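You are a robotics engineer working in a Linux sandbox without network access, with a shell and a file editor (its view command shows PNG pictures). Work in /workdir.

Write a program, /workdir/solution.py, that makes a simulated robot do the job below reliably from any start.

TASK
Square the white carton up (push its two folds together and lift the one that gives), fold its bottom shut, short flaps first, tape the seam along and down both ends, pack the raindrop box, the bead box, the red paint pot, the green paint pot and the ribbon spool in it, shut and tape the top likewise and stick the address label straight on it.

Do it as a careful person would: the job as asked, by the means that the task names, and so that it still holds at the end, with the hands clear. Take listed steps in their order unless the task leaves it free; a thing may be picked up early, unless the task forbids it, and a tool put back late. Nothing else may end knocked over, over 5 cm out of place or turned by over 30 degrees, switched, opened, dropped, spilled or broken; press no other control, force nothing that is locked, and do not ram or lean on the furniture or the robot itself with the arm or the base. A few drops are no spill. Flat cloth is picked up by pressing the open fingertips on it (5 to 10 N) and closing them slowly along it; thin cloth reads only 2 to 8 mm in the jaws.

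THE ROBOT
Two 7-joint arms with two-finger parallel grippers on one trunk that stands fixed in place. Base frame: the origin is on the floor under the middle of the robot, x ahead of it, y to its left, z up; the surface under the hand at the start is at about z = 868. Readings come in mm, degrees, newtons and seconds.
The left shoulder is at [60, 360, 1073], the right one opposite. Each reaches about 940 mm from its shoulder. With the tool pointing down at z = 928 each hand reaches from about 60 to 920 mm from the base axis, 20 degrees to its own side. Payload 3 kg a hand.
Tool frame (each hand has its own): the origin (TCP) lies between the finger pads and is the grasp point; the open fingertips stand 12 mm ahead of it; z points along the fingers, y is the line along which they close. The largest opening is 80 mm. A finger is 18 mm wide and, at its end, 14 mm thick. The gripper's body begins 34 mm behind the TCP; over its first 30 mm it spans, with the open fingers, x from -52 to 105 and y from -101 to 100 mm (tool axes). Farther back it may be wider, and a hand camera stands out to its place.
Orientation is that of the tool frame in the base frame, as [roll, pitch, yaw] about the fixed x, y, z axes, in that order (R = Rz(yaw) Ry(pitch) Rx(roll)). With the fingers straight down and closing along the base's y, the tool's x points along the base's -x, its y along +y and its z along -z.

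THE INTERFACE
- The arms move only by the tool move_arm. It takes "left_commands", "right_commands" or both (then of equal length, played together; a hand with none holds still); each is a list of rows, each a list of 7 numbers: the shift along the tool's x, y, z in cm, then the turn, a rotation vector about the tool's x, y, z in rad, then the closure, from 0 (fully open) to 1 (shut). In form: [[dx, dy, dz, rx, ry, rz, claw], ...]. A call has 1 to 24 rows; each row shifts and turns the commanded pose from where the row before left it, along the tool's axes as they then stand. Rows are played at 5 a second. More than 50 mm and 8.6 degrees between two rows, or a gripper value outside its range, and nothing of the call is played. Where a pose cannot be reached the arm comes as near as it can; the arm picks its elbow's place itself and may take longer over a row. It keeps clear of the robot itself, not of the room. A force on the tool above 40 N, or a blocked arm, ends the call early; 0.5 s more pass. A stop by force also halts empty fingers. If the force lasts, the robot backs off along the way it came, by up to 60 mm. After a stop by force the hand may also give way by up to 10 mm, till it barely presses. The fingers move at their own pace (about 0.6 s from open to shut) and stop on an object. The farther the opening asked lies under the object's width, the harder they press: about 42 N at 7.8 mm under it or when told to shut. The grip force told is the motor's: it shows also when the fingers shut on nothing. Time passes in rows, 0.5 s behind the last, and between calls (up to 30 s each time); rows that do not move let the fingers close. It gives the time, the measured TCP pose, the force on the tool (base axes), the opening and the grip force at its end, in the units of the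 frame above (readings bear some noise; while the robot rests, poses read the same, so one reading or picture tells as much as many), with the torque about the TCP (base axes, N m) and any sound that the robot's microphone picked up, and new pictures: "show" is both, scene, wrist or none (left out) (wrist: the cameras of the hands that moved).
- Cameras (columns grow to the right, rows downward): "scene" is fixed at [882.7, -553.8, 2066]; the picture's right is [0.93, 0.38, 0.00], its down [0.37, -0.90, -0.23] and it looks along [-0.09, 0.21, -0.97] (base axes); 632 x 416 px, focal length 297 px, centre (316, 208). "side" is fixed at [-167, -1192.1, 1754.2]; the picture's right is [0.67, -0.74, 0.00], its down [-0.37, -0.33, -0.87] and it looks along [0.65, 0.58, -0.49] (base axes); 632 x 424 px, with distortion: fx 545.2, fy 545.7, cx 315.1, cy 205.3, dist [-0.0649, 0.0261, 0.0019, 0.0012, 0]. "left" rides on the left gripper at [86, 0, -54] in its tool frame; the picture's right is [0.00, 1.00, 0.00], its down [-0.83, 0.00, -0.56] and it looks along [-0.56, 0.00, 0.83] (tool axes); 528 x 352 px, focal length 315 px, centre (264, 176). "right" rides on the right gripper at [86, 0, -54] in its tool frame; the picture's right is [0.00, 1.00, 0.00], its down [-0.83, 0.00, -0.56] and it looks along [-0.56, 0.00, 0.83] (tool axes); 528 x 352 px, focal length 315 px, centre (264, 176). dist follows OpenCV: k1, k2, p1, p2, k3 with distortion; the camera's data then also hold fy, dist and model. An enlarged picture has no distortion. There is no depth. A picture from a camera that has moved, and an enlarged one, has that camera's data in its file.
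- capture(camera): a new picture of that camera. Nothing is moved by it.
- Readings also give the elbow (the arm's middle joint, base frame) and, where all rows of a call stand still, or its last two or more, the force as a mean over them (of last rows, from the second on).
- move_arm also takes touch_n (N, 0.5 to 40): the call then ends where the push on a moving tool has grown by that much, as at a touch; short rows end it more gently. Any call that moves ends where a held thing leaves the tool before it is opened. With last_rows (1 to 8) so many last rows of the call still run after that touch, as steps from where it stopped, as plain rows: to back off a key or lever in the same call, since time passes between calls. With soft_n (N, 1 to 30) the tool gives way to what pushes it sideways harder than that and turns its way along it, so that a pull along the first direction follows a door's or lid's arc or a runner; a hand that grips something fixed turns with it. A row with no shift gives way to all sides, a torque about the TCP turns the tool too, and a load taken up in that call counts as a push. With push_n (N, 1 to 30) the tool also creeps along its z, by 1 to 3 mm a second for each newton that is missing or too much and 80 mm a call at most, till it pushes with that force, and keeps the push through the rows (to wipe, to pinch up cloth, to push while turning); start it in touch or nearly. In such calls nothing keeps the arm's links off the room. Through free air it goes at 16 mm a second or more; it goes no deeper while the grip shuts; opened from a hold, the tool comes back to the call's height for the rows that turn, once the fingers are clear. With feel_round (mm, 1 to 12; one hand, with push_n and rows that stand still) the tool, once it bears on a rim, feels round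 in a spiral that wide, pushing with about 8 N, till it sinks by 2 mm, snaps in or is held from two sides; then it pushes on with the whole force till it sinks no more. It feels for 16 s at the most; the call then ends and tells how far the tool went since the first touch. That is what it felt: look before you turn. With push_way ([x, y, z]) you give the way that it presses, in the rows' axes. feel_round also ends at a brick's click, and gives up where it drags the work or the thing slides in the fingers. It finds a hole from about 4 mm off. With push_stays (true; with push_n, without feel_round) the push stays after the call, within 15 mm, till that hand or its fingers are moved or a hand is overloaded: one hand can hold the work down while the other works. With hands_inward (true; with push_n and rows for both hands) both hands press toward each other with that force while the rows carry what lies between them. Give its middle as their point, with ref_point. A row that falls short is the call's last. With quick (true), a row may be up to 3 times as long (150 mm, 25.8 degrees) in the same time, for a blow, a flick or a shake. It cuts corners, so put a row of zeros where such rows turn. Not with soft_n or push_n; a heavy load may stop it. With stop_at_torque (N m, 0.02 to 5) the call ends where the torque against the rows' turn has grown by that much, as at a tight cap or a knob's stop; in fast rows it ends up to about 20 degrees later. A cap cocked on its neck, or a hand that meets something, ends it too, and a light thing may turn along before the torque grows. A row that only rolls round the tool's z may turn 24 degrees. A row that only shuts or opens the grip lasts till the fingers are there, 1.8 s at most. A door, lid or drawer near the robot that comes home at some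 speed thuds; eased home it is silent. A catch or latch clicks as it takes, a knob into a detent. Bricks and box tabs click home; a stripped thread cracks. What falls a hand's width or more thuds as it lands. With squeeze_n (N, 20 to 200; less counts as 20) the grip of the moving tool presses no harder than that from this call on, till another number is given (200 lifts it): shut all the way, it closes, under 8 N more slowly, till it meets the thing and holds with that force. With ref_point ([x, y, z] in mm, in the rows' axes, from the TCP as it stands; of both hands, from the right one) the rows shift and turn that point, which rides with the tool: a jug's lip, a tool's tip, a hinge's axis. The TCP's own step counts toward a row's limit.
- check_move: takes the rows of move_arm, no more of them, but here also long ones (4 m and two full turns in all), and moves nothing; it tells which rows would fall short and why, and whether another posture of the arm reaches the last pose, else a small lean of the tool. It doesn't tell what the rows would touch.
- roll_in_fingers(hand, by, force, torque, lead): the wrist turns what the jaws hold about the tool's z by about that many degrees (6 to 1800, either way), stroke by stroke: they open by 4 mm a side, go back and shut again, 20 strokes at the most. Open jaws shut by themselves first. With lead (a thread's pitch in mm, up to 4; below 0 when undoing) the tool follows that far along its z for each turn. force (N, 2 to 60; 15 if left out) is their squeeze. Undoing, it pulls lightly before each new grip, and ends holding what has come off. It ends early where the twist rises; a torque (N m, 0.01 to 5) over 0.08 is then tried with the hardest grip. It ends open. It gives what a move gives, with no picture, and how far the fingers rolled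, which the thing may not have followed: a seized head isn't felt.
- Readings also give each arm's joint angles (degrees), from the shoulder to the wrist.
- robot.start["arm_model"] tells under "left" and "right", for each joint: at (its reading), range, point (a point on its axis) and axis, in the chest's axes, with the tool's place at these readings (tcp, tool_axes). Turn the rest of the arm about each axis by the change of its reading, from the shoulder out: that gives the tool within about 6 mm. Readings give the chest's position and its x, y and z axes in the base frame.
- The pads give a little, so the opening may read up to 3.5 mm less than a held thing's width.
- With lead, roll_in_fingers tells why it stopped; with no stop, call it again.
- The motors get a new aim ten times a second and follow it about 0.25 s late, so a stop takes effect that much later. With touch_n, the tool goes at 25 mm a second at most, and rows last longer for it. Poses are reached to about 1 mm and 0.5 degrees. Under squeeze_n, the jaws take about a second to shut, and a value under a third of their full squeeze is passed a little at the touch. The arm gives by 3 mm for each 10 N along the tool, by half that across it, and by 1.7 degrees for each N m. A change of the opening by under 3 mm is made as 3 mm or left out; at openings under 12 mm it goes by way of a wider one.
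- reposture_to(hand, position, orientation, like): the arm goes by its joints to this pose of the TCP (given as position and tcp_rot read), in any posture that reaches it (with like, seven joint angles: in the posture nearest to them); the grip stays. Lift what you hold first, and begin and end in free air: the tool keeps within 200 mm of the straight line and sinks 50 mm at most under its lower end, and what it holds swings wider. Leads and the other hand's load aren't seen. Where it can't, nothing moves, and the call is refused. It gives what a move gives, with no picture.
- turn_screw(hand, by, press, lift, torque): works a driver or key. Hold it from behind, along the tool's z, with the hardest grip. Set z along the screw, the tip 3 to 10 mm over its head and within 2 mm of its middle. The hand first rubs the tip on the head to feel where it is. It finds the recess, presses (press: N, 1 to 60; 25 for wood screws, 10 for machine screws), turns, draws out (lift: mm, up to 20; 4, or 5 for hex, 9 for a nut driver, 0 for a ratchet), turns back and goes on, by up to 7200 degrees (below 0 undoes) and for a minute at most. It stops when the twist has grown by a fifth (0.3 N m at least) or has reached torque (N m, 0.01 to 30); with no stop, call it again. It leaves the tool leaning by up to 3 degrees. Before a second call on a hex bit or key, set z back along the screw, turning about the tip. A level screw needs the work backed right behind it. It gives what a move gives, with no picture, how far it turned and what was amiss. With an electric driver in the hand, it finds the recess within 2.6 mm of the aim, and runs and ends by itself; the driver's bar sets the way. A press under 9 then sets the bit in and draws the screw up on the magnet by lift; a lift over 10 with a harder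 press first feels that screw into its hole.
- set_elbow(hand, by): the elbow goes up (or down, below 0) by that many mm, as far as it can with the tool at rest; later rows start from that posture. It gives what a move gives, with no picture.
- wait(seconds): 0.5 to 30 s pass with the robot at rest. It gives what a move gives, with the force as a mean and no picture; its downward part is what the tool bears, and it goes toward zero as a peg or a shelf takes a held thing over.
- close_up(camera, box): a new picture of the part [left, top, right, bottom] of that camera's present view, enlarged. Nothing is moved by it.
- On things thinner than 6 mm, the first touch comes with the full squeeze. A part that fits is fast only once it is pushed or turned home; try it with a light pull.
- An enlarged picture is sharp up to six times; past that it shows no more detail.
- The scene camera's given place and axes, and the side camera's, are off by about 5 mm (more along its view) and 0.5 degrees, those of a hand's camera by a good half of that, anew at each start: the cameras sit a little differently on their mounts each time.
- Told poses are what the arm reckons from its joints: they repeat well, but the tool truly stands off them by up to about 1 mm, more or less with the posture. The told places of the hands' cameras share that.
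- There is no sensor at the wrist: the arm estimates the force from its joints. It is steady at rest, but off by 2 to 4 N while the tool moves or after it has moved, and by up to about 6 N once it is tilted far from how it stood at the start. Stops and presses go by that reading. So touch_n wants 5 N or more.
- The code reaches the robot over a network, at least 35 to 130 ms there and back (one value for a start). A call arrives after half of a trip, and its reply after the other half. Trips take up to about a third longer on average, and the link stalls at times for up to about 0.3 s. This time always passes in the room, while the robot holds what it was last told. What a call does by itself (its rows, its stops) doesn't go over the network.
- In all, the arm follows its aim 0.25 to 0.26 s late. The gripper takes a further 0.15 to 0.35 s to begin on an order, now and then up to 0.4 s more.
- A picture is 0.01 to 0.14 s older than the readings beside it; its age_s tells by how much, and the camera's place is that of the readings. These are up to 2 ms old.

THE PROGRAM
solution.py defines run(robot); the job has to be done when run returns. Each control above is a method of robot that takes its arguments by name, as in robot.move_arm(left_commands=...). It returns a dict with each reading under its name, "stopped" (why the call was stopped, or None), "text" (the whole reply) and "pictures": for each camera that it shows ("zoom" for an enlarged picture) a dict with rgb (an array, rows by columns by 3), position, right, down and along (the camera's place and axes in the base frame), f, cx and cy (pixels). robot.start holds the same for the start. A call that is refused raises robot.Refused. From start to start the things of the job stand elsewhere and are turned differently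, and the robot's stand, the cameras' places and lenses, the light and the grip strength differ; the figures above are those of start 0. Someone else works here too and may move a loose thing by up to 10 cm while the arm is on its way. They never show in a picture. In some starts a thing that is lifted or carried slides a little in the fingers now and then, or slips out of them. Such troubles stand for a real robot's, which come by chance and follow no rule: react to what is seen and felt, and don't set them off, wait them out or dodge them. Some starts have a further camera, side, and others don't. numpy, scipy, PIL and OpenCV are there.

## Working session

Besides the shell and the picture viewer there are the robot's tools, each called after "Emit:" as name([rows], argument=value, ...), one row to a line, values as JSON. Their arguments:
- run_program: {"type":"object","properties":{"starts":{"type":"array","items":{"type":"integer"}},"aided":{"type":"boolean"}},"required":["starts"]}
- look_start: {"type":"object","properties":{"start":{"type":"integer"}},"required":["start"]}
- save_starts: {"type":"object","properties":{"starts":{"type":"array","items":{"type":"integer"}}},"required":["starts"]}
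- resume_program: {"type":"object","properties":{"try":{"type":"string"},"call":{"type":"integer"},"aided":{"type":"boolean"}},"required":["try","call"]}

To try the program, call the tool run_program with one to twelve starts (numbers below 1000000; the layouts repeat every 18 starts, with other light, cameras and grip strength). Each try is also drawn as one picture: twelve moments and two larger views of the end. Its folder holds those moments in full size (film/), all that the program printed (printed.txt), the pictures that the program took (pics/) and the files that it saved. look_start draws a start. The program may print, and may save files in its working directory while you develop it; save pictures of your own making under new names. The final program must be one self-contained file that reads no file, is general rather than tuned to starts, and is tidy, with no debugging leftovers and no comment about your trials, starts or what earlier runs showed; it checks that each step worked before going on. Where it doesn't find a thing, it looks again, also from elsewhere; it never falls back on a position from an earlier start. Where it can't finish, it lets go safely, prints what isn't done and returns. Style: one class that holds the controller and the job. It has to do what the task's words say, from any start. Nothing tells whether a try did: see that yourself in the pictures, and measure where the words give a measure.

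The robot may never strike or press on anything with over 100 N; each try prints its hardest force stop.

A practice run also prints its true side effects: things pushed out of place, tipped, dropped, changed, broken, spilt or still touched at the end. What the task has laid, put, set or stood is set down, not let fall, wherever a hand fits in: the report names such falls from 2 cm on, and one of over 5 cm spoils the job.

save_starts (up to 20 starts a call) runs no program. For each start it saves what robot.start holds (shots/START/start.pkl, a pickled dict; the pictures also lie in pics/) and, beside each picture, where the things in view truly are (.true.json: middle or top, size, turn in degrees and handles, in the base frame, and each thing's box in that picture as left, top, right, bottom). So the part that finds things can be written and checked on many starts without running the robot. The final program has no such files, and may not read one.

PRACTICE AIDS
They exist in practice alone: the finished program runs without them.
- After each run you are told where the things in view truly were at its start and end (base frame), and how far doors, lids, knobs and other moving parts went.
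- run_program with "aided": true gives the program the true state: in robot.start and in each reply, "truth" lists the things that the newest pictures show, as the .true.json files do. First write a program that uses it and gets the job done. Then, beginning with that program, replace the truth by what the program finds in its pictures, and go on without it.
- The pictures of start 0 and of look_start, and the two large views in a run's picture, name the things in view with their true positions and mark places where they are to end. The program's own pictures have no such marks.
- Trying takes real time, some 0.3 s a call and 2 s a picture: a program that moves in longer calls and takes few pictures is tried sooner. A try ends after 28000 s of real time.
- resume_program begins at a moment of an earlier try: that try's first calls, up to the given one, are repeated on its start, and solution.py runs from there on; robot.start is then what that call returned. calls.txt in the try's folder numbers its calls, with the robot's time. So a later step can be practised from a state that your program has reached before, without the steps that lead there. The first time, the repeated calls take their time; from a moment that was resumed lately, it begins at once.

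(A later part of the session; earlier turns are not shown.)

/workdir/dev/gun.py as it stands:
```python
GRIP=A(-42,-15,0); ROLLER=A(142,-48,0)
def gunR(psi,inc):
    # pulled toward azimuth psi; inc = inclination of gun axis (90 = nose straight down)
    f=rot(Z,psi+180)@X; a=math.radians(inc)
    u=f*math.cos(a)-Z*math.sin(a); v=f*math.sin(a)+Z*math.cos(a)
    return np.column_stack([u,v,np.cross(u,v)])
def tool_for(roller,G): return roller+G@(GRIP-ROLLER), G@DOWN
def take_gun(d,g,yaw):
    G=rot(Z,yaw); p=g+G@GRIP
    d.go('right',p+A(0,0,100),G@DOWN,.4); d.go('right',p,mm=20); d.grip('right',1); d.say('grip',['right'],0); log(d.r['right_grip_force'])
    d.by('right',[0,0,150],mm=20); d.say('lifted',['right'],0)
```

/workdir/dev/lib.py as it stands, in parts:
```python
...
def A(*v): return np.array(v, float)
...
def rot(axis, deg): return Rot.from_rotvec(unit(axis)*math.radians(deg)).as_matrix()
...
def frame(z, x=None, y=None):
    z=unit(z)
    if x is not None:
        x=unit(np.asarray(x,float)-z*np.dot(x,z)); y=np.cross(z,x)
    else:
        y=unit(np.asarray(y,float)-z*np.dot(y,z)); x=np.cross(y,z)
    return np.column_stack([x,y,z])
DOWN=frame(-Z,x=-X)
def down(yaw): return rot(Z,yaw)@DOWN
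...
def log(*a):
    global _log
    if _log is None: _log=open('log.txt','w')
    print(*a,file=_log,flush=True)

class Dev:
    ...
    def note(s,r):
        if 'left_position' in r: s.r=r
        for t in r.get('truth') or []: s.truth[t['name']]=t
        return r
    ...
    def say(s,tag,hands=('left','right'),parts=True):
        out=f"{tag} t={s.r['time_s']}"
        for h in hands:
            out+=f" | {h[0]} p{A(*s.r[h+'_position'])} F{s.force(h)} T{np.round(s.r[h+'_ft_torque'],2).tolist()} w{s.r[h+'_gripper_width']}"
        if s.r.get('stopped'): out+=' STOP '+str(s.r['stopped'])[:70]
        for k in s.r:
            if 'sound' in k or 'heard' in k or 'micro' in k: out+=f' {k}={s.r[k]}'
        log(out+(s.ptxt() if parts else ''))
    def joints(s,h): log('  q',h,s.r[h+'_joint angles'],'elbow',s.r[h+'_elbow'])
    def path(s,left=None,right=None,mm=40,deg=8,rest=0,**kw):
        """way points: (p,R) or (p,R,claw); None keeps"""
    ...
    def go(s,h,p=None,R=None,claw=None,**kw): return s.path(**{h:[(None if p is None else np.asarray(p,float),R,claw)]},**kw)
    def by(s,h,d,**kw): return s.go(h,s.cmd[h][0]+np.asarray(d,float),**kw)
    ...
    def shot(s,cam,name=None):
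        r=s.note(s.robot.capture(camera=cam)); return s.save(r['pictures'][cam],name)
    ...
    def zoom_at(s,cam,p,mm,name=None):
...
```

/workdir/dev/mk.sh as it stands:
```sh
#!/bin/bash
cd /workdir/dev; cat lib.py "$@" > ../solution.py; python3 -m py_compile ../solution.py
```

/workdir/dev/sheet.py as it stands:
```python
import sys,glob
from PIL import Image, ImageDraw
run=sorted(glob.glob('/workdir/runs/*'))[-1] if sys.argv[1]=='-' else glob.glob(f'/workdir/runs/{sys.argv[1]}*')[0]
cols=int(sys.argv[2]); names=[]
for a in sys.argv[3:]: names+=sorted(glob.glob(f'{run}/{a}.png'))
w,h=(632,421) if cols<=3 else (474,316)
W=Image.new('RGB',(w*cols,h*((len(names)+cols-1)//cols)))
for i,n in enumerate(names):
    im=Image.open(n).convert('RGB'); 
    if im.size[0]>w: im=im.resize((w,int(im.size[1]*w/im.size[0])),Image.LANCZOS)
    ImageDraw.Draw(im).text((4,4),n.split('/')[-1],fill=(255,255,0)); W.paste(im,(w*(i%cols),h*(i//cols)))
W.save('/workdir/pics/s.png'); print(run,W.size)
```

View /workdir/pics/s.png

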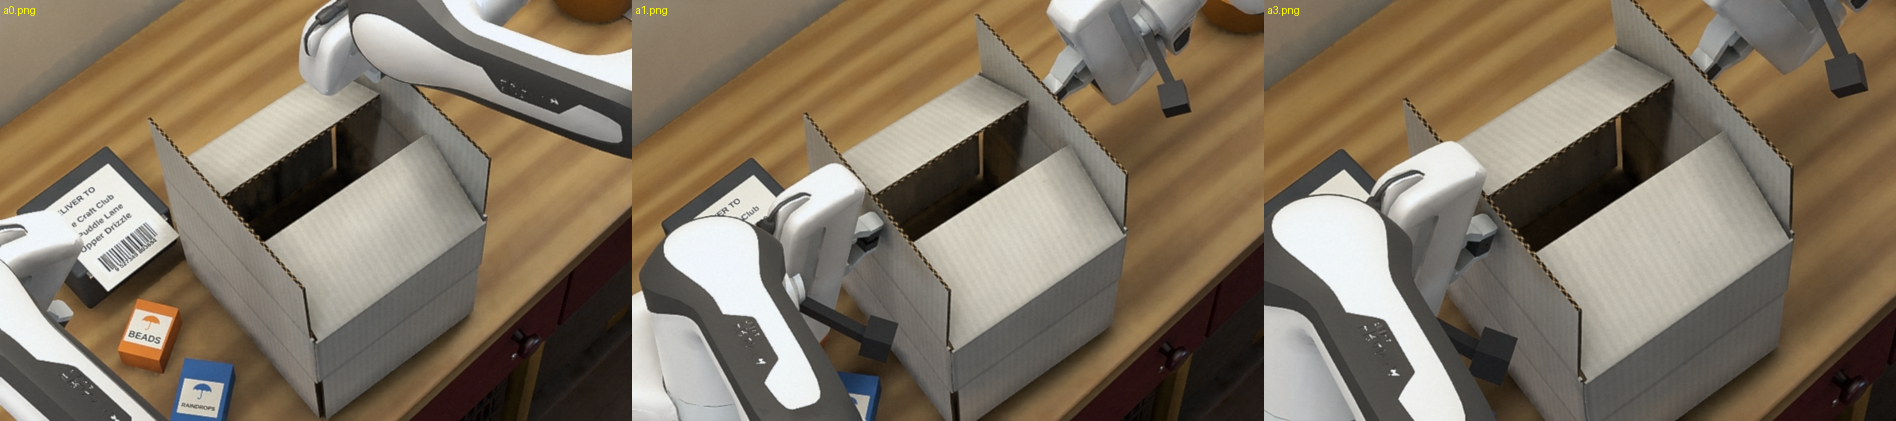

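```bash
cd /workdir/dev
cat > e15.py <<'E'
def run(robot):
    d=Dev(robot); d.shot('scene')
    c=A(541,-290.5,1056)
    def pose(sg,a,r=70,off=0,tilt=70):
        t=math.radians(a); u=A(0,-sg*math.sin(t),math.cos(t)); n=A(0,sg*math.cos(t),math.sin(t))
        tip=c+A(20,sg*116.5,0)+u*r+n*(4+off)
        b=math.radians(tilt); z=A(0,-sg*math.cos(b),-math.sin(b))
        return tip-z*12,frame(z,x=-X),1.0
    d.go('left',A(500,100,1250))
    P=lambda a,**k: pose(-1,a,**k)
    d.path(right=[P(45,off=30)])
    for k in range(3):
        d.path(right=[P(60),P(80),P(100)],mm=10); d.say('in',['right'])
        d.path(right=[P(80),P(60),P(45,off=20)],mm=10); d.say('out',['right'])
    d.path(right=[P(60),P(80),P(100)],mm=10); d.say('in',['right'])
    for k in range(3):
        d.note(robot.wait(seconds=30)); d.say('held',['right'])
    d.path(right=[P(80),P(60),P(45,off=20)],mm=10); d.say('out',['right'])
    for a in (110,120,130):
        d.path(right=[P(60,r=80,tilt=88),P(80,r=80,tilt=88),P(100,r=80,tilt=88),P(a,r=80,tilt=88)],mm=10); d.say('in',['right'])
        d.path(right=[P(100,r=80,tilt=88),P(80,r=80,tilt=88),P(45,r=80,off=20,tilt=88)],mm=10); d.say('out',['right'])
E
./mk.sh e15.py
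```

```text
(no output)
```

Emit:
resume_program(try="021_start8", call=84, aided=true)

```text
start 8: the program ran to its end; ended at 239 s after 20 calls; force stops 0; side effects: none; picture: runs/025_start8/film.png
truly, at the start (base frame, mm): white carton middle [560.0, -280.0, 870.0], turned -90.0 degrees; raindrop box middle [450.0, 10.0, 884.0], turned -150.0 degrees; white carton inside top [520.0, -280.0, 971.0], turned -90.0 degrees; bead box middle [606.0, -15.0, 885.0], turned -148.0 degrees; red paint pot middle [426.0, 121.0, 890.0], turned 10.0 degrees; green paint pot middle [607.0, 82.0, 890.0], turned 20.0 degrees; ribbon spool middle [508.0, 117.0, 881.0], turned 32.0 degrees; address label middle [708.0, -50.0, 943.0], turned -90.0 degrees; white carton left bottom flap middle [468.0, -265.0, 877.0], turned to 0.0 degrees (shut 90.0, open 0.0); white carton back bottom flap middle [464.0, -480.0, 881.0], turned to 0.0 degrees (shut 90.0, open 0.0); white carton front bottom flap middle [464.0, -280.0, 870.0], turned to 0.0 degrees (shut 90.0, open 0.0); white carton left wall middle [560.0, -265.0, 877.0], turned to 2.0 degrees (shut 90.0, open 0.0); white carton back wall middle [560.0, -480.0, 881.0], turned to 178.0 degrees (shut 90.0, open 0.0); white carton left top flap middle [652.0, -265.0, 877.0], turned to 0.0 degrees (shut 90.0, open 0.0); white carton back top flap middle [656.0, -480.0, 881.0], turned to 0.0 degrees (shut 90.0, open 0.0); white carton front top flap middle [656.0, -280.0, 870.0], turned to 0.0 degrees (shut 90.0, open 0.0)
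truly, at the end (base frame, mm): white carton middle [438.0, -285.0, 1014.0], turned -92.0 degrees; raindrop box middle [513.0, -7.0, 884.0], turned -142.0 degrees; white carton inside top [540.0, -288.0, 1054.0], turned -92.0 degrees; bead box middle [606.0, -15.0, 885.0], turned -148.0 degrees; red paint pot middle [426.0, 121.0, 890.0], turned 10.0 degrees; green paint pot middle [607.0, 82.0, 890.0], turned 20.0 degrees; ribbon spool middle [508.0, 117.0, 881.0], turned 32.0 degrees; address label middle [708.0, -50.0, 943.0], turned -90.0 degrees; white carton right bottom flap middle [539.0, -358.0, 1057.0], turned to 88.9 degrees (shut 90.0, open 0.0); white carton back bottom flap middle [642.0, -299.0, 1111.0], turned to -1.4 degrees (shut 90.0, open 0.0); white carton right wall middle [535.0, -408.0, 1014.0], turned to 88.1 degrees (shut 90.0, open 0.0); white carton front bottom flap middle [437.0, -285.0, 1111.0], turned to -1.2 degrees (shut 90.0, open 0.0); white carton left bottom flap middle [541.0, -218.0, 1083.0], turned to 58.5 degrees (shut 90.0, open 0.0); white carton back wall middle [641.0, -299.0, 1014.0], turned to 91.9 degrees (shut 90.0, open 0.0); white carton right top flap middle [535.0, -408.0, 922.0], turned to -0.0 degrees (shut 90.0, open 0.0); white carton left wall middle [544.0, -175.0, 1014.0], turned to 88.1 degrees (shut 90.0, open 0.0)
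truly, parts that move: white carton left bottom flap turns from 90 (shut) to 0 (open) degrees: 0 at the start, 0 to 88.8 on the way, 58.5 at the end; white carton back bottom flap turns from 90 (shut) to 0 (open) degrees: 0 at the start, -1.5 to 0 on the way, -1.4 at the end; white carton front bottom flap turns from 90 (shut) to 0 (open) degrees: 0 at the start, -1.4 to 0 on the way, -1.2 at the end; white carton left wall turns from 90 (shut) to 0 (open) degrees: 2 at the start, 2 to 88.1 on the way, 88.1 at the end; white carton back wall turns from 90 (shut) to 0 (open) degrees: 178 at the start, 91.9 to 178 on the way, 91.9 at the end; white carton left top flap turns from 90 (shut) to 0 (open) degrees: 0 at the start, 0 to 0 on the way, 0 at the end; white carton back top flap turns from 90 (shut) to 0 (open) degrees: 0 at the start, 0 to 1.3 on the way, 1.3 at the end; white carton front top flap turns from 90 (shut) to 0 (open) degrees: 0 at the start, 0 to 0 on the way, 0 at the end
```

```bash
cd /workdir/dev; cat $(ls -d ../runs/* | tail -1)/log.txt | sed 's/T\[[^]]*\]//; s/in\[[^]]*\]//' | cut -c1-200
```

```text
in t=109.1 | r p[ 561.9 -341.6 1060.7] F[ 1.1 -2.4  3.4]  w0.0 | C[441.0, -285.0, 1014.0] y-90.0 t90  y-90.0 lbf=58 rbf=104 lw=87 rw=88 bbf=-1 fbf=-1 bw=92 ltf=0 rtf=-0 btf=1
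out t=111.6 | r p[ 561.3 -378.8 1134.4] F[ 0.9  0.  -1.3]  w0.0 | C[440.0, -286.0, 1014.0] y-89.0 t90  y-89.0 lbf=58 rbf=68 lw=88 rw=88 bbf=-1 fbf=-1 bw=92 ltf=0 rtf=-0 btf=1
in t=114.2 | r p[ 561.8 -341.7 1060.7] F[ 1.3 -0.1  1.8]  w0.0 | C[441.0, -284.0, 1014.0] y-90.0 t90  y-90.0 lbf=58 rbf=104 lw=88 rw=88 bbf=-1 fbf=-1 bw=92 ltf=0 rtf=-0 btf=1
out t=116.7 | r p[ 561.  -378.2 1134.1] F[ 0.8  1.5 -1.3]  w0.0 | C[439.0, -283.0, 1014.0] y-90.0 t90  y-90.0 lbf=58 rbf=59 lw=87 rw=87 bbf=-1 fbf=-1 bw=93 ltf=0 rtf=-0 btf=1
in t=119.3 | r p[ 561.7 -342.4 1061.4] F[ 1.2 -2.4  4.4]  w0.0 | C[441.0, -282.0, 1014.0] y-90.0 t90  y-90.0 lbf=58 rbf=103 lw=87 rw=88 bbf=-2 fbf=-1 bw=92 ltf=0 rtf=-0 btf=1
out t=121.8 | r p[ 561.5 -378.4 1134. ] F[ 1.3  1.9 -1.2]  w0.0 | C[439.0, -282.0, 1014.0] y-90.0 t90  y-90.0 lbf=58 rbf=59 lw=87 rw=87 bbf=-1 fbf=-1 bw=93 ltf=0 rtf=-0 btf=1
in t=124.4 | r p[ 561.9 -342.5 1061.2] F[ 0.8 -1.3  3.8]  w0.0 | C[441.0, -281.0, 1014.0] y-91.0 t90  y-91.0 lbf=58 rbf=104 lw=87 rw=88 bbf=-2 fbf=-1 bw=92 ltf=0 rtf=-0 btf=1
held t=155.1 | r p[ 561.8 -342.2 1060.7] F[1.3 0.3 2.8]  w0.0 | C[441.0, -281.0, 1014.0] y-91.0 t90  y-91.0 lbf=58 rbf=104 lw=87 rw=88 bbf=-1 fbf=-1 bw=92 ltf=0 rtf=-0 btf=1
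held t=185.6 | r p[ 561.6 -341.9 1060.7] F[1.3 0.9 2.8]  w0.0 | C[441.0, -281.0, 1014.0] y-91.0 t90  y-91.0 lbf=58 rbf=104 lw=87 rw=88 bbf=-1 fbf=-1 bw=92 ltf=0 rtf=-0 btf=1
held t=216.2 | r p[ 561.6 -341.8 1060.6] F[1.1 1.2 2.6]  w0.0 | C[441.0, -281.0, 1014.0] y-91.0 t90  y-91.0 lbf=58 rbf=104 lw=87 rw=88 bbf=-1 fbf=-1 bw=92 ltf=0 rtf=-0 btf=1
out t=218.7 | r p[ 561.6 -378.2 1133.9] F[ 1.7  1.8 -1.1]  w0.0 | C[440.0, -281.0, 1014.0] y-91.0 t90  y-91.0 lbf=58 rbf=61 lw=87 rw=87 bbf=-1 fbf=-1 bw=93 ltf=0 rtf=-0 btf=1
in t=221.9 | r p[ 561.9 -331.8 1046.7] F[0.  0.1 4.8]  w0.0 | C[441.0, -279.0, 1014.0] y-91.0 t90  y-91.0 lbf=75 rbf=113 lw=87 rw=88 bbf=-2 fbf=-1 bw=92 ltf=0 rtf=-0 btf=1
out t=224.8 | r p[ 561.1 -367.6 1141.3] F[ 0.6  0.8 -0.9]  w0.0 | C[439.0, -279.0, 1014.0] y-91.0 t90  y-91.0 lbf=58 rbf=63 lw=88 rw=88 bbf=-1 fbf=-1 bw=92 ltf=0 rtf=-0 btf=1
in t=228.2 | r p[ 561.8 -336.1 1032.8] F[1.1 1.6 4.6]  w0.0 | C[441.0, -278.0, 1014.0] y-91.0 t90  y-91.0 lbf=83 rbf=126 lw=88 rw=88 bbf=-2 fbf=-1 bw=92 ltf=0 rtf=-0 btf=1
out t=231.3 | r p[ 561.1 -367.8 1140.4] F[ 0.   0.6 -2. ]  w0.0 | C[439.0, -281.0, 1014.0] y-92.0 t90  y-92.0 lbf=58 rbf=84 lw=88 rw=88 bbf=-1 fbf=-1 bw=92 ltf=0 rtf=-0 btf=1
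in t=235.1 | r p[ 562.  -342.2 1024.4] F[ 1.   4.3 10. ]  w0.0 | C[440.0, -282.0, 1015.0] y-92.0 t90  y-92.0 lbf=89 rbf=133 lw=88 rw=88 bbf=-1 fbf=-1 bw=92 ltf=0 rtf=-0 btf=1
out t=238.6 | r p[ 561.4 -367.5 1140.2] F[ 1.3  0.9 -0.9]  w0.0 | C[438.0, -285.0, 1014.0] y-92.0 t90  y-92.0 lbf=58 rbf=89 lw=88 rw=88 bbf=-1 fbf=-1 bw=92 ltf=0 rtf=-0 btf=1
```

```bash
cd /workdir/dev
grep -n "121\.\|116\.9" ../runs/024_start8/calls.txt
cat >> lib.py <<'E'
def carton(d):
    T=d.truth; a=A(*T['white carton']['centre']); b=A(*T['white carton back wall']['centre']); c=(a+b)/2
    yaw=T['white carton']['yaw']; yaw=(yaw+90)%180-90
    return c,yaw
E
cat > e16.py <<'E'
def run(robot):
    d=Dev(robot); d.shot('scene'); d.shot('side')
    c,yaw=carton(d); c[2]=1060; M=rot(Z,yaw); log(c,yaw)
    def W(p,R,claw): return c+M@p,M@R,claw
    def lng(sg,a,x=0,r=72,off=0,tilt=None):
        t=math.radians(a); u=A(0,-sg*math.sin(t),math.cos(t)); n=A(0,sg*math.cos(t),math.sin(t))
        tip=A(x,sg*101.7,0)+u*r+n*(4+off)
        b=math.radians(min(a,55) if tilt is None else tilt); z=A(0,-sg*math.cos(b),-math.sin(b))
        return W(tip-z*12,frame(z,x=-X),1.0)
    RH=rot(X,28)@down(-90)
    def hold(h,w): return W(A(0,-4,h)-RH[:,2]*12,RH,1-w/80)
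    d.path(right=[(d.cmd['right'][0]+A(0,0,30),None),hold(130,60)]); d.joints('right')
    d.path(left=[(lng(1,0,-60,off=60)[0]+A(0,0,100),*lng(1,0)[1:]),lng(1,0,-60,off=20)])
    for h,w in ((60,60),(30,45),(10,40),(0,40),(-5,40)):
        d.path(right=[hold(h,w)],mm=8); d.say(f'h{h}',['right'])
    d.zoom_at('side',c,600,'a0')
    for a in (5,15,30,45,60):
        d.path(left=[lng(1,a,-60)],mm=8); d.say(f'a{a}')
        if d.r['stopped']: return
    d.zoom_at('side',c,600,'a1')
    d.path(right=[W(A(0,-40,60),RH,.5),W(A(0,-60,150),RH,1.)],mm=15); d.say('out')
    for a in (75,90):
        d.path(left=[lng(1,a,-60)],mm=8); d.say(f'a{a}',['left'])
    d.path(right=[W(A(0,-200,160),RH,1.),(lng(-1,0,20,off=60)[0]+A(0,0,50),*lng(-1,0)[1:]),lng(-1,0,20,off=20)])
    for a in (15,30,45,60,75,90):
        d.path(right=[lng(-1,a,20,r=60)],mm=8); d.say(f'b{a}')
        if d.r['stopped']: return
    d.zoom_at('side',c,600,'a2')
    d.path(left=[lng(1,75,-60),lng(1,60,-60),lng(1,40,-60,off=80)],right=[lng(-1,75,20,r=60),lng(-1,60,20,r=60),lng(-1,40,20,off=80)],mm=10); d.say('back')
    d.zoom_at('side',c,500,'a3')
E
./mk.sh e16.py
```

```text
91:91 116.9 s move_arm
94:94 121.2 s move_arm
95:95 121.3 s capture
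96:96 121.3 s close_up
```

Emit:
resume_program(try="024_start8", call=96, aided=true)

```text
start 8: the program ran to its end; ended at 160 s after 30 calls; force stops 0; side effects: none; picture: runs/026_start8/film.png
truly, at the start (base frame, mm): white carton middle [560.0, -280.0, 870.0], turned -90.0 degrees; raindrop box middle [450.0, 10.0, 884.0], turned -150.0 degrees; white carton inside top [520.0, -280.0, 971.0], turned -90.0 degrees; bead box middle [606.0, -15.0, 885.0], turned -148.0 degrees; red paint pot middle [426.0, 121.0, 890.0], turned 10.0 degrees; green paint pot middle [607.0, 82.0, 890.0], turned 20.0 degrees; ribbon spool middle [508.0, 117.0, 881.0], turned 32.0 degrees; address label middle [708.0, -50.0, 943.0], turned -90.0 degrees; white carton left bottom flap middle [468.0, -265.0, 877.0], turned to 0.0 degrees (shut 90.0, open 0.0); white carton back bottom flap middle [464.0, -480.0, 881.0], turned to 0.0 degrees (shut 90.0, open 0.0); white carton front bottom flap middle [464.0, -280.0, 870.0], turned to 0.0 degrees (shut 90.0, open 0.0); white carton left wall middle [560.0, -265.0, 877.0], turned to 2.0 degrees (shut 90.0, open 0.0); white carton back wall middle [560.0, -480.0, 881.0], turned to 178.0 degrees (shut 90.0, open 0.0); white carton left top flap middle [652.0, -265.0, 877.0], turned to 0.0 degrees (shut 90.0, open 0.0); white carton back top flap middle [656.0, -480.0, 881.0], turned to 0.0 degrees (shut 90.0, open 0.0); white carton front top flap middle [656.0, -280.0, 870.0], turned to 0.0 degrees (shut 90.0, open 0.0)
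truly, at the end (base frame, mm): white carton middle [515.0, -299.0, 1014.0], turned -4.0 degrees; raindrop box middle [513.0, -7.0, 884.0], turned -142.0 degrees; white carton inside top [521.0, -197.0, 1054.0], turned -4.0 degrees; bead box middle [606.0, -15.0, 885.0], turned -148.0 degrees; red paint pot middle [426.0, 121.0, 890.0], turned 10.0 degrees; green paint pot middle [607.0, 82.0, 890.0], turned 20.0 degrees; ribbon spool middle [508.0, 117.0, 881.0], turned 32.0 degrees; address label middle [708.0, -50.0, 943.0], turned -90.0 degrees; white carton front bottom flap middle [517.0, -263.0, 1096.0], turned to 45.3 degrees (shut 90.0, open 0.0); white carton back bottom flap middle [531.0, -136.0, 1091.0], turned to 53.0 degrees (shut 90.0, open 0.0); white carton back wall middle [534.0, -96.0, 1014.0], turned to 91.9 degrees (shut 90.0, open 0.0); white carton right bottom flap middle [590.0, -200.0, 1057.0], turned to 89.1 degrees (shut 90.0, open 0.0); white carton left bottom flap middle [458.0, -194.0, 1057.0], turned to 88.9 degrees (shut 90.0, open 0.0); white carton left wall middle [408.0, -190.0, 1014.0], turned to 88.1 degrees (shut 90.0, open 0.0); white carton right wall middle [641.0, -204.0, 1014.0], turned to 88.1 degrees (shut 90.0, open 0.0); white carton front top flap middle [515.0, -297.0, 918.0], turned to 1.5 degrees (shut 90.0, open 0.0)
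truly, parts that move: white carton left bottom flap turns from 90 (shut) to 0 (open) degrees: 0 at the start, 0 to 93.4 on the way, 88.9 at the end; white carton back bottom flap turns from 90 (shut) to 0 (open) degrees: 0 at the start, -1.4 to 90.1 on the way, 53 at the end; white carton front bottom flap turns from 90 (shut) to 0 (open) degrees: 0 at the start, -4.6 to 90.1 on the way, 45.3 at the end; white carton left wall turns from 90 (shut) to 0 (open) degrees: 2 at the start, 2 to 89.3 on the way, 88.1 at the end; white carton back wall turns from 90 (shut) to 0 (open) degrees: 178 at the start, 90.7 to 178 on the way, 91.9 at the end; white carton left top flap turns from 90 (shut) to 0 (open) degrees: 0 at the start, 0 to 0 on the way, 0 at the end; white carton back top flap turns from 90 (shut) to 0 (open) degrees: 0 at the start, -0.5 to 1.5 on the way, 0.8 at the end; white carton front top flap turns from 90 (shut) to 0 (open) degrees: 0 at the start, 0 to 3.3 on the way, 1.5 at the end
```

```bash
cd /workdir/dev; ./L; python3 sheet.py - 4 'a?'; tail -1 $(ls -d ../runs/* | tail -1)/calls.txt
```

```text
[ 528. -192.5 1060. ] -3.0
 q right [-14.0, -17.9, 20.0, 120.8, 35.1, 74.9, 89.1] elbow [43.9, -327.0, 1398.0]
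h60 t=129.4 | r p[ 527.1 -201.9 1130.5] F[-0.2 1.1 -0.7] w60.5 | C[519.0, -294.0, 1014.0] y-3.0 t90 fbf=1 lbf=58 rbf=59 bbf=-1 lw=88 bw=92 ftf=1 btf=2
h30 t=130.8 | r p[ 526.8 -202.6 1101.4] F[0.2 0.1 0.5] w45.4 | C[516.0, -294.0, 1014.0] y-3.0 t90 fbf=-1 lbf=74 rbf=73 bbf=-1 lw=88 bw=92 ftf=1 btf=2
h10 t=131.9 | r p[ 527.6 -202.7 1082.2] F[1.9 0.4 1.9] w40.0 | C[516.0, -294.0, 1014.0] y-4.0 t90 fbf=-1 lbf=85 rbf=84 bbf=-1 lw=88 bw=92 ftf=1 btf=2
h0 t=132.9 | r p[ 527.5 -202.6 1072.1] F[1. 0.6 4.9] w40.0 | C[516.0, -294.0, 1014.0] y-4.0 t90 fbf=-3 lbf=90 rbf=90 bbf=-1 lw=88 bw=92 ftf=1 btf=2
h-5 t=133.6 | r p[ 527.4 -202.8 1067.8] F[0.6 0.3 4.4] w40.3 | C[516.0, -295.0, 1014.0] y-4.0 t90 fbf=-5 lbf=93 rbf=93 bbf=-1 lw=88 bw=92 ftf=1 btf=2
a5 t=135.2 | l p[ 473.9 -78.3 1133.4] F[ 0.8 1.8 -2.1] w0.0 | r p[ 527.3 -203. 1067.5] F[1.2 0.1 2.5] w40.3 | C[515.0, -295.0, 1014.0] y-4.0 t90 fbf=-5 lbf=93 rbf=94 bbf=3 lw=88 bw=92 ftf=1 btf=2
a15 t=136.2 | l p[ 474.3 -89. 1134.4] F[-0.3 5. -0.5] w0.0 | r p[ 527.4 -203.9 1067.5] F[ 1.3 -1.9 2.8] w40.3 | C[515.0, -296.0, 1014.0] y-4.0 t90 fbf=-4 lbf=93 rbf=94 bbf=11 lw=88 bw=92 ftf=2 btf=2
a30 t=137.3 | l p[ 473.4 -108.3 1132.2] F[0.4 3.9 3.8] w0.0 | r p[ 527.5 -203.9 1067.4] F[ 1.3 -1.8 2.1] w40.3 | C[515.0, -298.0, 1014.0] y-4.0 t90 fbf=-3 lbf=93 rbf=94 bbf=24 lw=88 bw=92 ftf=3 btf=2
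a45 t=138.5 | l p[ 472.4 -125.7 1124.7] F[-0.8 4.1 3.6] w0.0 | r p[ 527.5 -203.7 1067.4] F[ 2.3 -0.7 2.1] w40.3 | C[515.0, -298.0, 1014.0] y-4.0 t90 fbf=-3 lbf=93 rbf=94 bbf=40 lw=88 bw=92 ftf=3 btf=2
a60 t=139.6 | l p[ 471.2 -140.5 1112.1] F[1.3 2.2 5.6] w0.0 | r p[ 527.5 -203.4 1067.4] F[ 1.6 -0.2 2.5] w40.3 | C[515.0, -298.0, 1014.0] y-4.0 t90 fbf=-3 lbf=93 rbf=94 bbf=55 lw=88 bw=92 ftf=3 btf=2
out t=142.8 | l p[ 471.2 -141. 1112. ] F[1.9 1. 3.8] w0.0 | r p[ 525.3 -253.1 1210.4] F[ 1.3 1.3 -1.7] w0.0 | C[514.0, -303.0, 1014.0] y-4.0 t90 fbf=-1 lbf=87 rbf=89 bbf=53 lw=88 bw=92 ftf=3 btf=2
a75 t=144.0 | l p[ 470.8 -149.4 1095.9] F[0.3 3.5 6.6] w0.0 | C[514.0, -301.0, 1014.0] y-4.0 t90 fbf=-1 lbf=88 rbf=89 bbf=72 lw=88 bw=92 ftf=3
a90 t=145.1 | l p[ 470.7 -152.5 1078.8] F[1. 1.6 9.1] w0.0 | C[514.0, -302.0, 1014.0] y-4.0 t90 fbf=-1 lbf=90 rbf=90 bbf=90 lw=88 bw=92 ftf=3
b15 t=151.2 | l p[ 470.7 -151. 1078.9] F[-0.7 4.7 7.8] w0.0 | r p[ 543. -298.3 1124.7] F[ 0.2 -4.1 3.8] w0.0 | C[514.0, -300.0, 1014.0] y-4.0 t90 fbf=15 lbf=90 rbf=90 bbf=90 lw=88 bw=92 ftf=3
b30 t=152.4 | l p[ 470.9 -150.4 1078.7] F[-2.2 7.5 7.9] w0.0 | r p[ 544.6 -282.4 1121.6] F[ 4.8 -5. -1.2] w0.0 | C[515.0, -299.0, 1014.0] y-4.0 t90 fbf=29 lbf=90 rbf=90 bbf=90 lw=88 bw=92 ftf=3
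b45 t=153.5 | l p[ 471. -150.7 1078.7] F[-1.1 6.6 7.7] w0.0 | r p[ 545.7 -267. 1115.2] F[ 2.6 -3.9 0.9] w0.0 | C[515.0, -299.0, 1014.0] y-4.0 t90 fbf=44 lbf=90 rbf=90 bbf=90 lw=88 bw=92 ftf=3
b60 t=154.5 | l p[ 471. -150.8 1078.7] F[-0.7 6.1 8.2] w0.0 | r p[ 546. -255.6 1106. ] F[ 1. -5.6 1.1] w0.0 | C[516.0, -299.0, 1014.0] y-4.0 t90 fbf=57 lbf=90 rbf=90 bbf=90 lw=88 bw=92 ftf=3
b75 t=155.4 | l p[ 471. -150.6 1078.7] F[-1.4 7.1 8.3] w0.0 | r p[ 546.1 -248.5 1092.5] F[ 3.6 -5.7 2.4] w0.0 | C[516.0, -299.0, 1014.0] y-4.0 t90 fbf=74 lbf=90 rbf=90 bbf=90 lw=88 bw=92 ftf=3
b90 t=156.4 | l p[ 471. -150.7 1078.7] F[-0.9 6.4 8. ] w0.0 | r p[ 546.3 -245.5 1078.8] F[ 2.3 -4.7 6.8] w0.0 | C[516.0, -299.0, 1014.0] y-4.0 t90 fbf=90 lbf=90 rbf=90 bbf=90 lw=88 bw=92 ftf=2
back t=160.1 | l p[ 475.5 -60.3 1177. ] F[ 0.6 0. -1.3] w0.0 | r p[ 541.7 -322.7 1177.3] F[ 0.5 0.6 -1.1] w0.0 | C[515.0, -299.0, 1014.0] y-4.0 t90 fbf=45 lbf=89 rbf=89 bbf=53 lw=88 bw=92 ftf=2
/workdir/runs/026_start8 (1896, 316)
126 160.2 s close_up
```

View /workdir/pics/s.png

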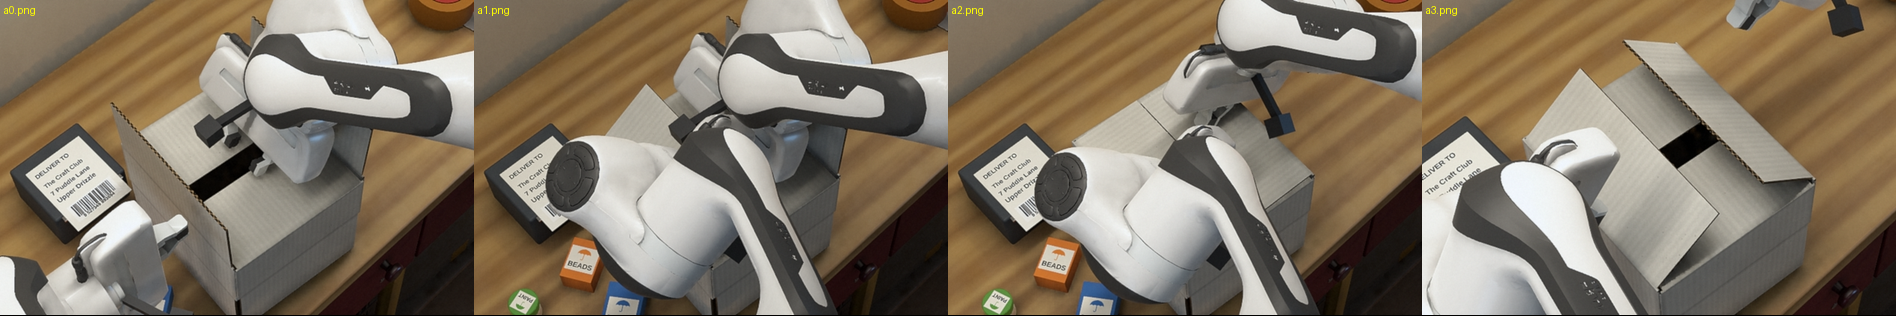

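```bash
cd /workdir/dev
cat > e17.py <<'E'
def run(robot):
    d=Dev(robot); d.shot('scene'); d.shot('side')
    c,yaw=carton(d); c[2]=1060; M=rot(Z,yaw); log(c,yaw)
    def W(p,R,claw): return c+M@p,M@R,claw
    RH=rot(Y,-30)@DOWN
    def hold(h,w): return W(A(-85,0,h)-RH[:,2]*12,RH,1-w/80)
    d.go('right',A(500,-500,1200),DOWN)
    d.path(left=[hold(130,80),hold(80,80)]); d.joints('left')
    for h,w in ((60,75),(40,56),(20,46),(8,44),(3,44),(1,44)):
        d.path(left=[hold(h,w)],mm=8); d.say(f'h{h}',['left'])
    take_gun(d,A(569,-716,897),10)
    c,yaw=carton(d); c[2]=1060; M=rot(Z,yaw); log(c,yaw)
    def G(x,z,inc): return W(*tool_for(A(x,0,z),gunR(180,inc)),1.)
    d.path(right=[(A(520,-620,1200),None),(A(620,-500,1300),G(170,0,100)[1]),G(170,50,100),G(150,-55,100)],mm=30); d.say('at'); d.joints('right')
    d.zoom_at('side',c+A(100,0,50),600,'a0')
    d.path(right=[G(120,-55,100)],mm=5,touch_n=6); d.say('touch')
    log(M.T@(d.pose('right')[0]-G(0,0,100)[0]))
    d.path(right=[G(126,-55,100)],mm=5); d.say('press')
    d.path(right=[G(126,-30,100)],mm=5); d.say('up')
    d.path(right=[G(126,0,100)],mm=5); d.say('up')
    for a in (30,60,90):
        d.path(right=[G(118.5+8*math.cos(math.radians(a)),2+8*math.sin(math.radians(a)),100-a/9)],mm=5); d.say(f'c{a}')
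    d.path(right=[G(60,10,80)],mm=8); d.say('top')
    d.path(right=[G(0,10,80)],mm=8); d.say('top')
    d.zoom_at('side',c+A(50,0,50),500,'a1'); d.zoom_at('scene',c+A(50,0,0),400,'a2')
E
./mk.sh gun.py e17.py
```

```text
(no output)
```

Emit:
resume_program(try="026_start8", call=126, aided=true)

```text
start 8: the program ran to its end; ended at 202 s after 30 calls; force stops 0; side effects: order carton back bottom is still touched; order carton front bottom is still touched; order gun is still touched; picture: runs/027_start8/film.png
truly, at the start (base frame, mm): white carton middle [560.0, -280.0, 870.0], turned -90.0 degrees; raindrop box middle [450.0, 10.0, 884.0], turned -150.0 degrees; white carton inside top [520.0, -280.0, 971.0], turned -90.0 degrees; bead box middle [606.0, -15.0, 885.0], turned -148.0 degrees; red paint pot middle [426.0, 121.0, 890.0], turned 10.0 degrees; green paint pot middle [607.0, 82.0, 890.0], turned 20.0 degrees; ribbon spool middle [508.0, 117.0, 881.0], turned 32.0 degrees; address label middle [708.0, -50.0, 943.0], turned -90.0 degrees; white carton left bottom flap middle [468.0, -265.0, 877.0], turned to 0.0 degrees (shut 90.0, open 0.0); white carton back bottom flap middle [464.0, -480.0, 881.0], turned to 0.0 degrees (shut 90.0, open 0.0); white carton front bottom flap middle [464.0, -280.0, 870.0], turned to 0.0 degrees (shut 90.0, open 0.0); white carton left wall middle [560.0, -265.0, 877.0], turned to 2.0 degrees (shut 90.0, open 0.0); white carton back wall middle [560.0, -480.0, 881.0], turned to 178.0 degrees (shut 90.0, open 0.0); white carton left top flap middle [652.0, -265.0, 877.0], turned to 0.0 degrees (shut 90.0, open 0.0); white carton back top flap middle [656.0, -480.0, 881.0], turned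 to 0.0 degrees (shut 90.0, open 0.0); white carton front top flap middle [656.0, -280.0, 870.0], turned to 0.0 degrees (shut 90.0, open 0.0)
truly, at the end (base frame, mm): white carton middle [514.0, -298.0, 1014.0], turned -4.0 degrees; raindrop box middle [513.0, -7.0, 884.0], turned -142.0 degrees; white carton inside top [521.0, -196.0, 1054.0], turned -4.0 degrees; bead box middle [606.0, -15.0, 885.0], turned -148.0 degrees; red paint pot middle [426.0, 121.0, 890.0], turned 10.0 degrees; green paint pot middle [607.0, 82.0, 890.0], turned 20.0 degrees; ribbon spool middle [508.0, 117.0, 881.0], turned 32.0 degrees; address label middle [708.0, -50.0, 943.0], turned -90.0 degrees; white carton left bottom flap middle [458.0, -194.0, 1056.0], turned to 90.0 degrees (shut 90.0, open 0.0); white carton left wall middle [407.0, -189.0, 1014.0], turned to 88.1 degrees (shut 90.0, open 0.0); red tape gun middle [549.0, -198.0, 1222.0], turned 15.0 degrees; white carton front bottom flap middle [517.0, -247.0, 1060.0], turned to 90.2 degrees (shut 90.0, open 0.0); white carton back bottom flap middle [531.0, -146.0, 1060.0], turned to 90.2 degrees (shut 90.0, open 0.0); white carton back wall middle [534.0, -95.0, 1014.0], turned to 91.9 degrees (shut 90.0, open 0.0); white carton left top flap middle [407.0, -189.0, 922.0], turned to 0.0 degrees (shut 90.0, open 0.0); white carton right bottom flap middle [590.0, -199.0, 1056.0], turned to 90.0 degrees (shut 90.0, open 0.0)
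truly, parts that move: white carton left bottom flap turns from 90 (shut) to 0 (open) degrees: 0 at the start, 0 to 93.4 on the way, 90 at the end; white carton back bottom flap turns from 90 (shut) to 0 (open) degrees: 0 at the start, -1.3 to 90.2 on the way, 90.2 at the end; white carton front bottom flap turns from 90 (shut) to 0 (open) degrees: 0 at the start, -4.6 to 90.2 on the way, 90.2 at the end; white carton left wall turns from 90 (shut) to 0 (open) degrees: 2 at the start, 2 to 88.2 on the way, 88.1 at the end; white carton back wall turns from 90 (shut) to 0 (open) degrees: 178 at the start, 91.8 to 178 on the way, 91.9 at the end; white carton left top flap turns from 90 (shut) to 0 (open) degrees: 0 at the start, 0 to 0 on the way, 0 at the end; white carton back top flap turns from 90 (shut) to 0 (open) degrees: 0 at the start, -0.5 to 1.5 on the way, 0.8 at the end; white carton front top flap turns from 90 (shut) to 0 (open) degrees: 0 at the start, 0 to 3.3 on the way, 1.5 at the end
```

```bash
cd /workdir/dev; ./L; python3 sheet.py - 3 'a?'; tail -1 $(ls -d ../runs/* | tail -1)/calls.txt
```

```text
[ 524.5 -197.5 1060. ] -4.0
 q left [-53.8, -69.8, 77.5, 97.6, 57.3, 71.1, 21.6] elbow [-47.2, 78.1, 1198.8]
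h60 t=165.9 | l p[ 433.8 -191.7 1130.7] F[-0.5 1.5 1. ] w74.9 | C[515.0, -298.0, 1014.0] y-4.0 t90 fbf=51 bbf=53 bw=92 rbf=89 lbf=89 lw=88 ftf=2 btf=1
h40 t=167.1 | l p[ 434. -191.2 1111.5] F[-0.5 1.4 4. ] w56.2 | C[514.0, -297.0, 1014.0] y-4.0 t90 fbf=65 bbf=65 bw=92 rbf=89 lbf=89 lw=88 ftf=2 btf=1
h20 t=168.2 | l p[ 434.2 -190.3 1092.5] F[0.7 2. 7.2] w45.7 | C[514.0, -298.0, 1014.0] y-4.0 t90 fbf=79 bbf=79 bw=92 rbf=90 lbf=90 lw=88 ftf=1 btf=1
h8 t=169.2 | l p[ 434.2 -190.9 1080.8] F[-0.1 2.5 8.5] w45.4 | C[514.0, -298.0, 1014.0] y-4.0 t90 fbf=87 bbf=87 bw=92 rbf=90 lbf=90 lw=88 ftf=2 btf=1
h3 t=169.9 | l p[ 434. -191. 1076.8] F[ 0.6 1.3 10. ] w45.4 | C[514.0, -298.0, 1014.0] y-4.0 t90 fbf=90 bbf=90 bw=92 rbf=90 lbf=90 lw=88 ftf=2 btf=1
h1 t=170.7 | l p[ 433.9 -191. 1076.7] F[ 0.8 1.1 13.3] w45.4 | C[514.0, -298.0, 1014.0] y-4.0 t90 fbf=90 bbf=90 bw=92 rbf=90 lbf=90 lw=88 ftf=2 btf=1
grip t=176.1 | r p[ 531.1 -737.3 895.6] F[ 1.5 0. -0.3] w22.0
26.2
lifted t=178.3 | r p[ 530.4 -737.8 1045.8] F[ 1.4 0.1 -5.2] w22.0
[ 524. -196.5 1060. ] -4.0
at t=187.2 | l p[ 433.9 -190.8 1076.4] F[ 2.7 0.4 11.9] w45.4 | r p[ 736.4 -211.1 1182.1] F[ 1.6 2.5 -6.4] w22.0 | C[514.0, -298.0, 1014.0] y-4.0 t90 fbf=90 bbf=90 bw=92 rbf=90 lbf=90 lw=88 ftf=2 btf=1
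 q right [-11.4, 25.2, 7.8, 92.4, 87.3, 89.2, 72.6] elbow [266.9, -389.9, 1323.9]
touch t=189.2 | l p[ 433.5 -190.9 1076.4] F[ 0. 1.8 12.3] w45.4 | r p[ 708. -209.5 1181.9] F[ 6. 0.8 -6.1] w22.3 | C[514.0, -298.0, 1015.0] y-4.0 t90 fbf=90 bbf=90 bw=92 rbf=90 lbf=90 lw=88 ftf=2 btf=1
[120. -0.1 -53.6]
press t=190.1 | l p[ 433.9 -190.9 1076.4] F[ 1.2 1.2 12.5] w45.4 | r p[ 712.8 -208.9 1181. ] F[ 0.8 0.8 -6.2] w22.3 | C[514.0, -298.0, 1014.0] y-4.0 t90 fbf=90 bbf=90 bw=92 rbf=90 lbf=90 lw=88 ftf=2 btf=1
up t=191.7 | l p[ 433.9 -190.9 1076.4] F[ 1.4 1.3 12.6] w45.4 | r p[ 713.7 -209.5 1206.1] F[ 3.2 2.3 -7. ] w22.3 | C[514.0, -298.0, 1014.0] y-4.0 t90 fbf=90 bbf=90 bw=92 rbf=90 lbf=90 lw=88 ftf=2 btf=1
up t=193.4 | l p[ 433.9 -190.9 1076.4] F[ 1.2 1.4 12.4] w45.4 | r p[ 712.6 -209.2 1236.8] F[ 3.6 1.3 -5.7] w22.3 | C[514.0, -298.0, 1014.0] y-4.0 t90 fbf=90 bbf=90 bw=92 rbf=90 lbf=90 lw=88 ftf=2 btf=1
c30 t=194.6 | l p[ 433.8 -190.9 1076.4] F[ 1.8 1. 12.1] w45.4 | r p[ 702.2 -208.6 1246.2] F[ 2.7 1.5 -6. ] w22.0 | C[514.0, -298.0, 1014.0] y-4.0 t90 fbf=90 bbf=90 bw=92 rbf=90 lbf=90 lw=88 ftf=2 btf=1
c60 t=195.7 | l p[ 433.8 -190.9 1076.4] F[ 1.7 1.6 12.3] w45.4 | r p[ 688.7 -207.9 1251.9] F[ 3.4 2.7 -5.8] w22.0 | C[514.0, -298.0, 1014.0] y-4.0 t90 fbf=90 bbf=90 bw=92 rbf=90 lbf=90 lw=88 ftf=2 btf=1
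c90 t=197.0 | l p[ 433.9 -190.8 1076.4] F[ 2.4 1.2 11.7] w45.4 | r p[ 674.1 -207. 1256.9] F[ 4.5 3.2 -0.3] w22.0 heard=rip | C[514.0, -298.0, 1014.0] y-4.0 t90 fbf=90 bbf=90 bw=92 rbf=90 lbf=90 lw=88 ftf=2 btf=1
top t=200.0 | l p[ 433.9 -190.8 1076.4] F[ 1.8 1.4 12.3] w45.4 | r p[ 582.6 -200.6 1260.8] F[3.5 2.5 5.5] w22.0 heard=rip | C[514.0, -298.0, 1014.0] y-4.0 t90 fbf=90 bbf=90 bw=92 rbf=90 lbf=90 lw=88 ftf=2 btf=1
top t=202.1 | l p[ 433.8 -190.8 1076.4] F[ 1.9 1.1 12.2] w45.4 | r p[ 523.3 -196.9 1260.7] F[4.2 1.8 4.3] w22.0 heard=rip, rip | C[514.0, -298.0, 1014.0] y-4.0 t90 fbf=90 bbf=90 bw=92 rbf=90 lbf=90 lw=88 ftf=2 btf=1
/workdir/runs/027_start8 (1896, 421)
156 202.4 s close_up
```

View /workdir/pics/s.png

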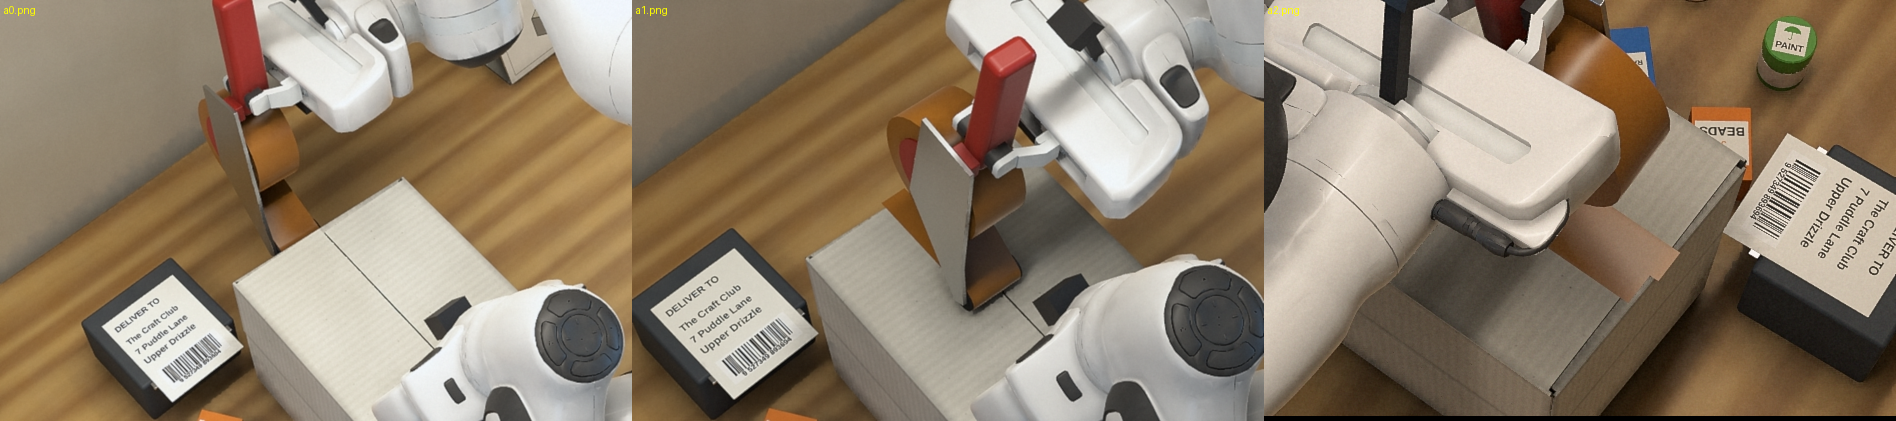

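```bash
cd /workdir/dev
grep -n " 187\.\| 189\." ../runs/027_start8/calls.txt
cat > e18.py <<'E'
def run(robot):
    d=Dev(robot); d.shot('scene'); d.shot('side')
    c,yaw=carton(d); c[2]=1060; M=rot(Z,yaw); log(c,yaw); d.claw['left']=.45
    def W(p,R,claw): return c+M@p,M@R,claw
    def G(x,z,inc): return W(*tool_for(A(x,0,z),gunR(180,inc)),1.)
    def lng(sg,a,x=0,r=72,off=0,tilt=None):
        t=math.radians(a); u=A(0,-sg*math.sin(t),math.cos(t)); n=A(0,sg*math.cos(t),math.sin(t))
        tip=A(x,sg*101.7,0)+u*r+n*(4+off)
        b=math.radians(min(a,55) if tilt is None else tilt); z=A(0,-sg*math.cos(b),-math.sin(b))
        return W(tip-z*12,frame(z,x=-X),1.0)
    def R(*a,mm=6,**k): d.path(right=[G(*a)],mm=mm,**k); d.say(f'G{np.round(a).tolist()}',['right'])
    R(117,-55,100); R(117,-30,100); R(117,-3,100)
    R(117,3,98); R(113,7,95); R(105,8,90); R(60,8,80,mm=10); R(-20,8,80,mm=10)
    d.by('left',[0,0,15]); d.say('hop')
    d.path(left=[W(A(-90,100,50),rot(Y,-30)@DOWN,1.),lng(1,90,0,30,20,45)]); d.path(left=[lng(1,90,0,30,-5,45)],mm=4); d.say('press'); d.joints('left')
    R(-70,8,60,mm=10); R(-115,8,45,mm=10); d.joints('right')
    d.zoom_at('side',c+A(-50,0,50),500,'a1')
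    R(-121,5,40); R(-124,0,35); R(-124,-25,30); R(-124,-55,30); d.joints('right'); d.say('left')
    d.zoom_at('side',c+A(-100,0,0),500,'a2')
    for inc in (40,48,54,60,66):
        R(-127,-55,inc,deg=3)
    d.zoom_at('side',c+A(-100,0,0),500,'a3')
    R(-170,-55,66,mm=8)
    d.zoom_at('side',c+A(-100,0,0),500,'a4'); d.zoom_at('scene',c+A(0,0,0),400,'a5')
E
./mk.sh gun.py e18.py
```

```text
142:142 187.2 s move_arm
143:143 187.2 s capture
144:144 187.3 s close_up
145:145 189.2 s move_arm
```

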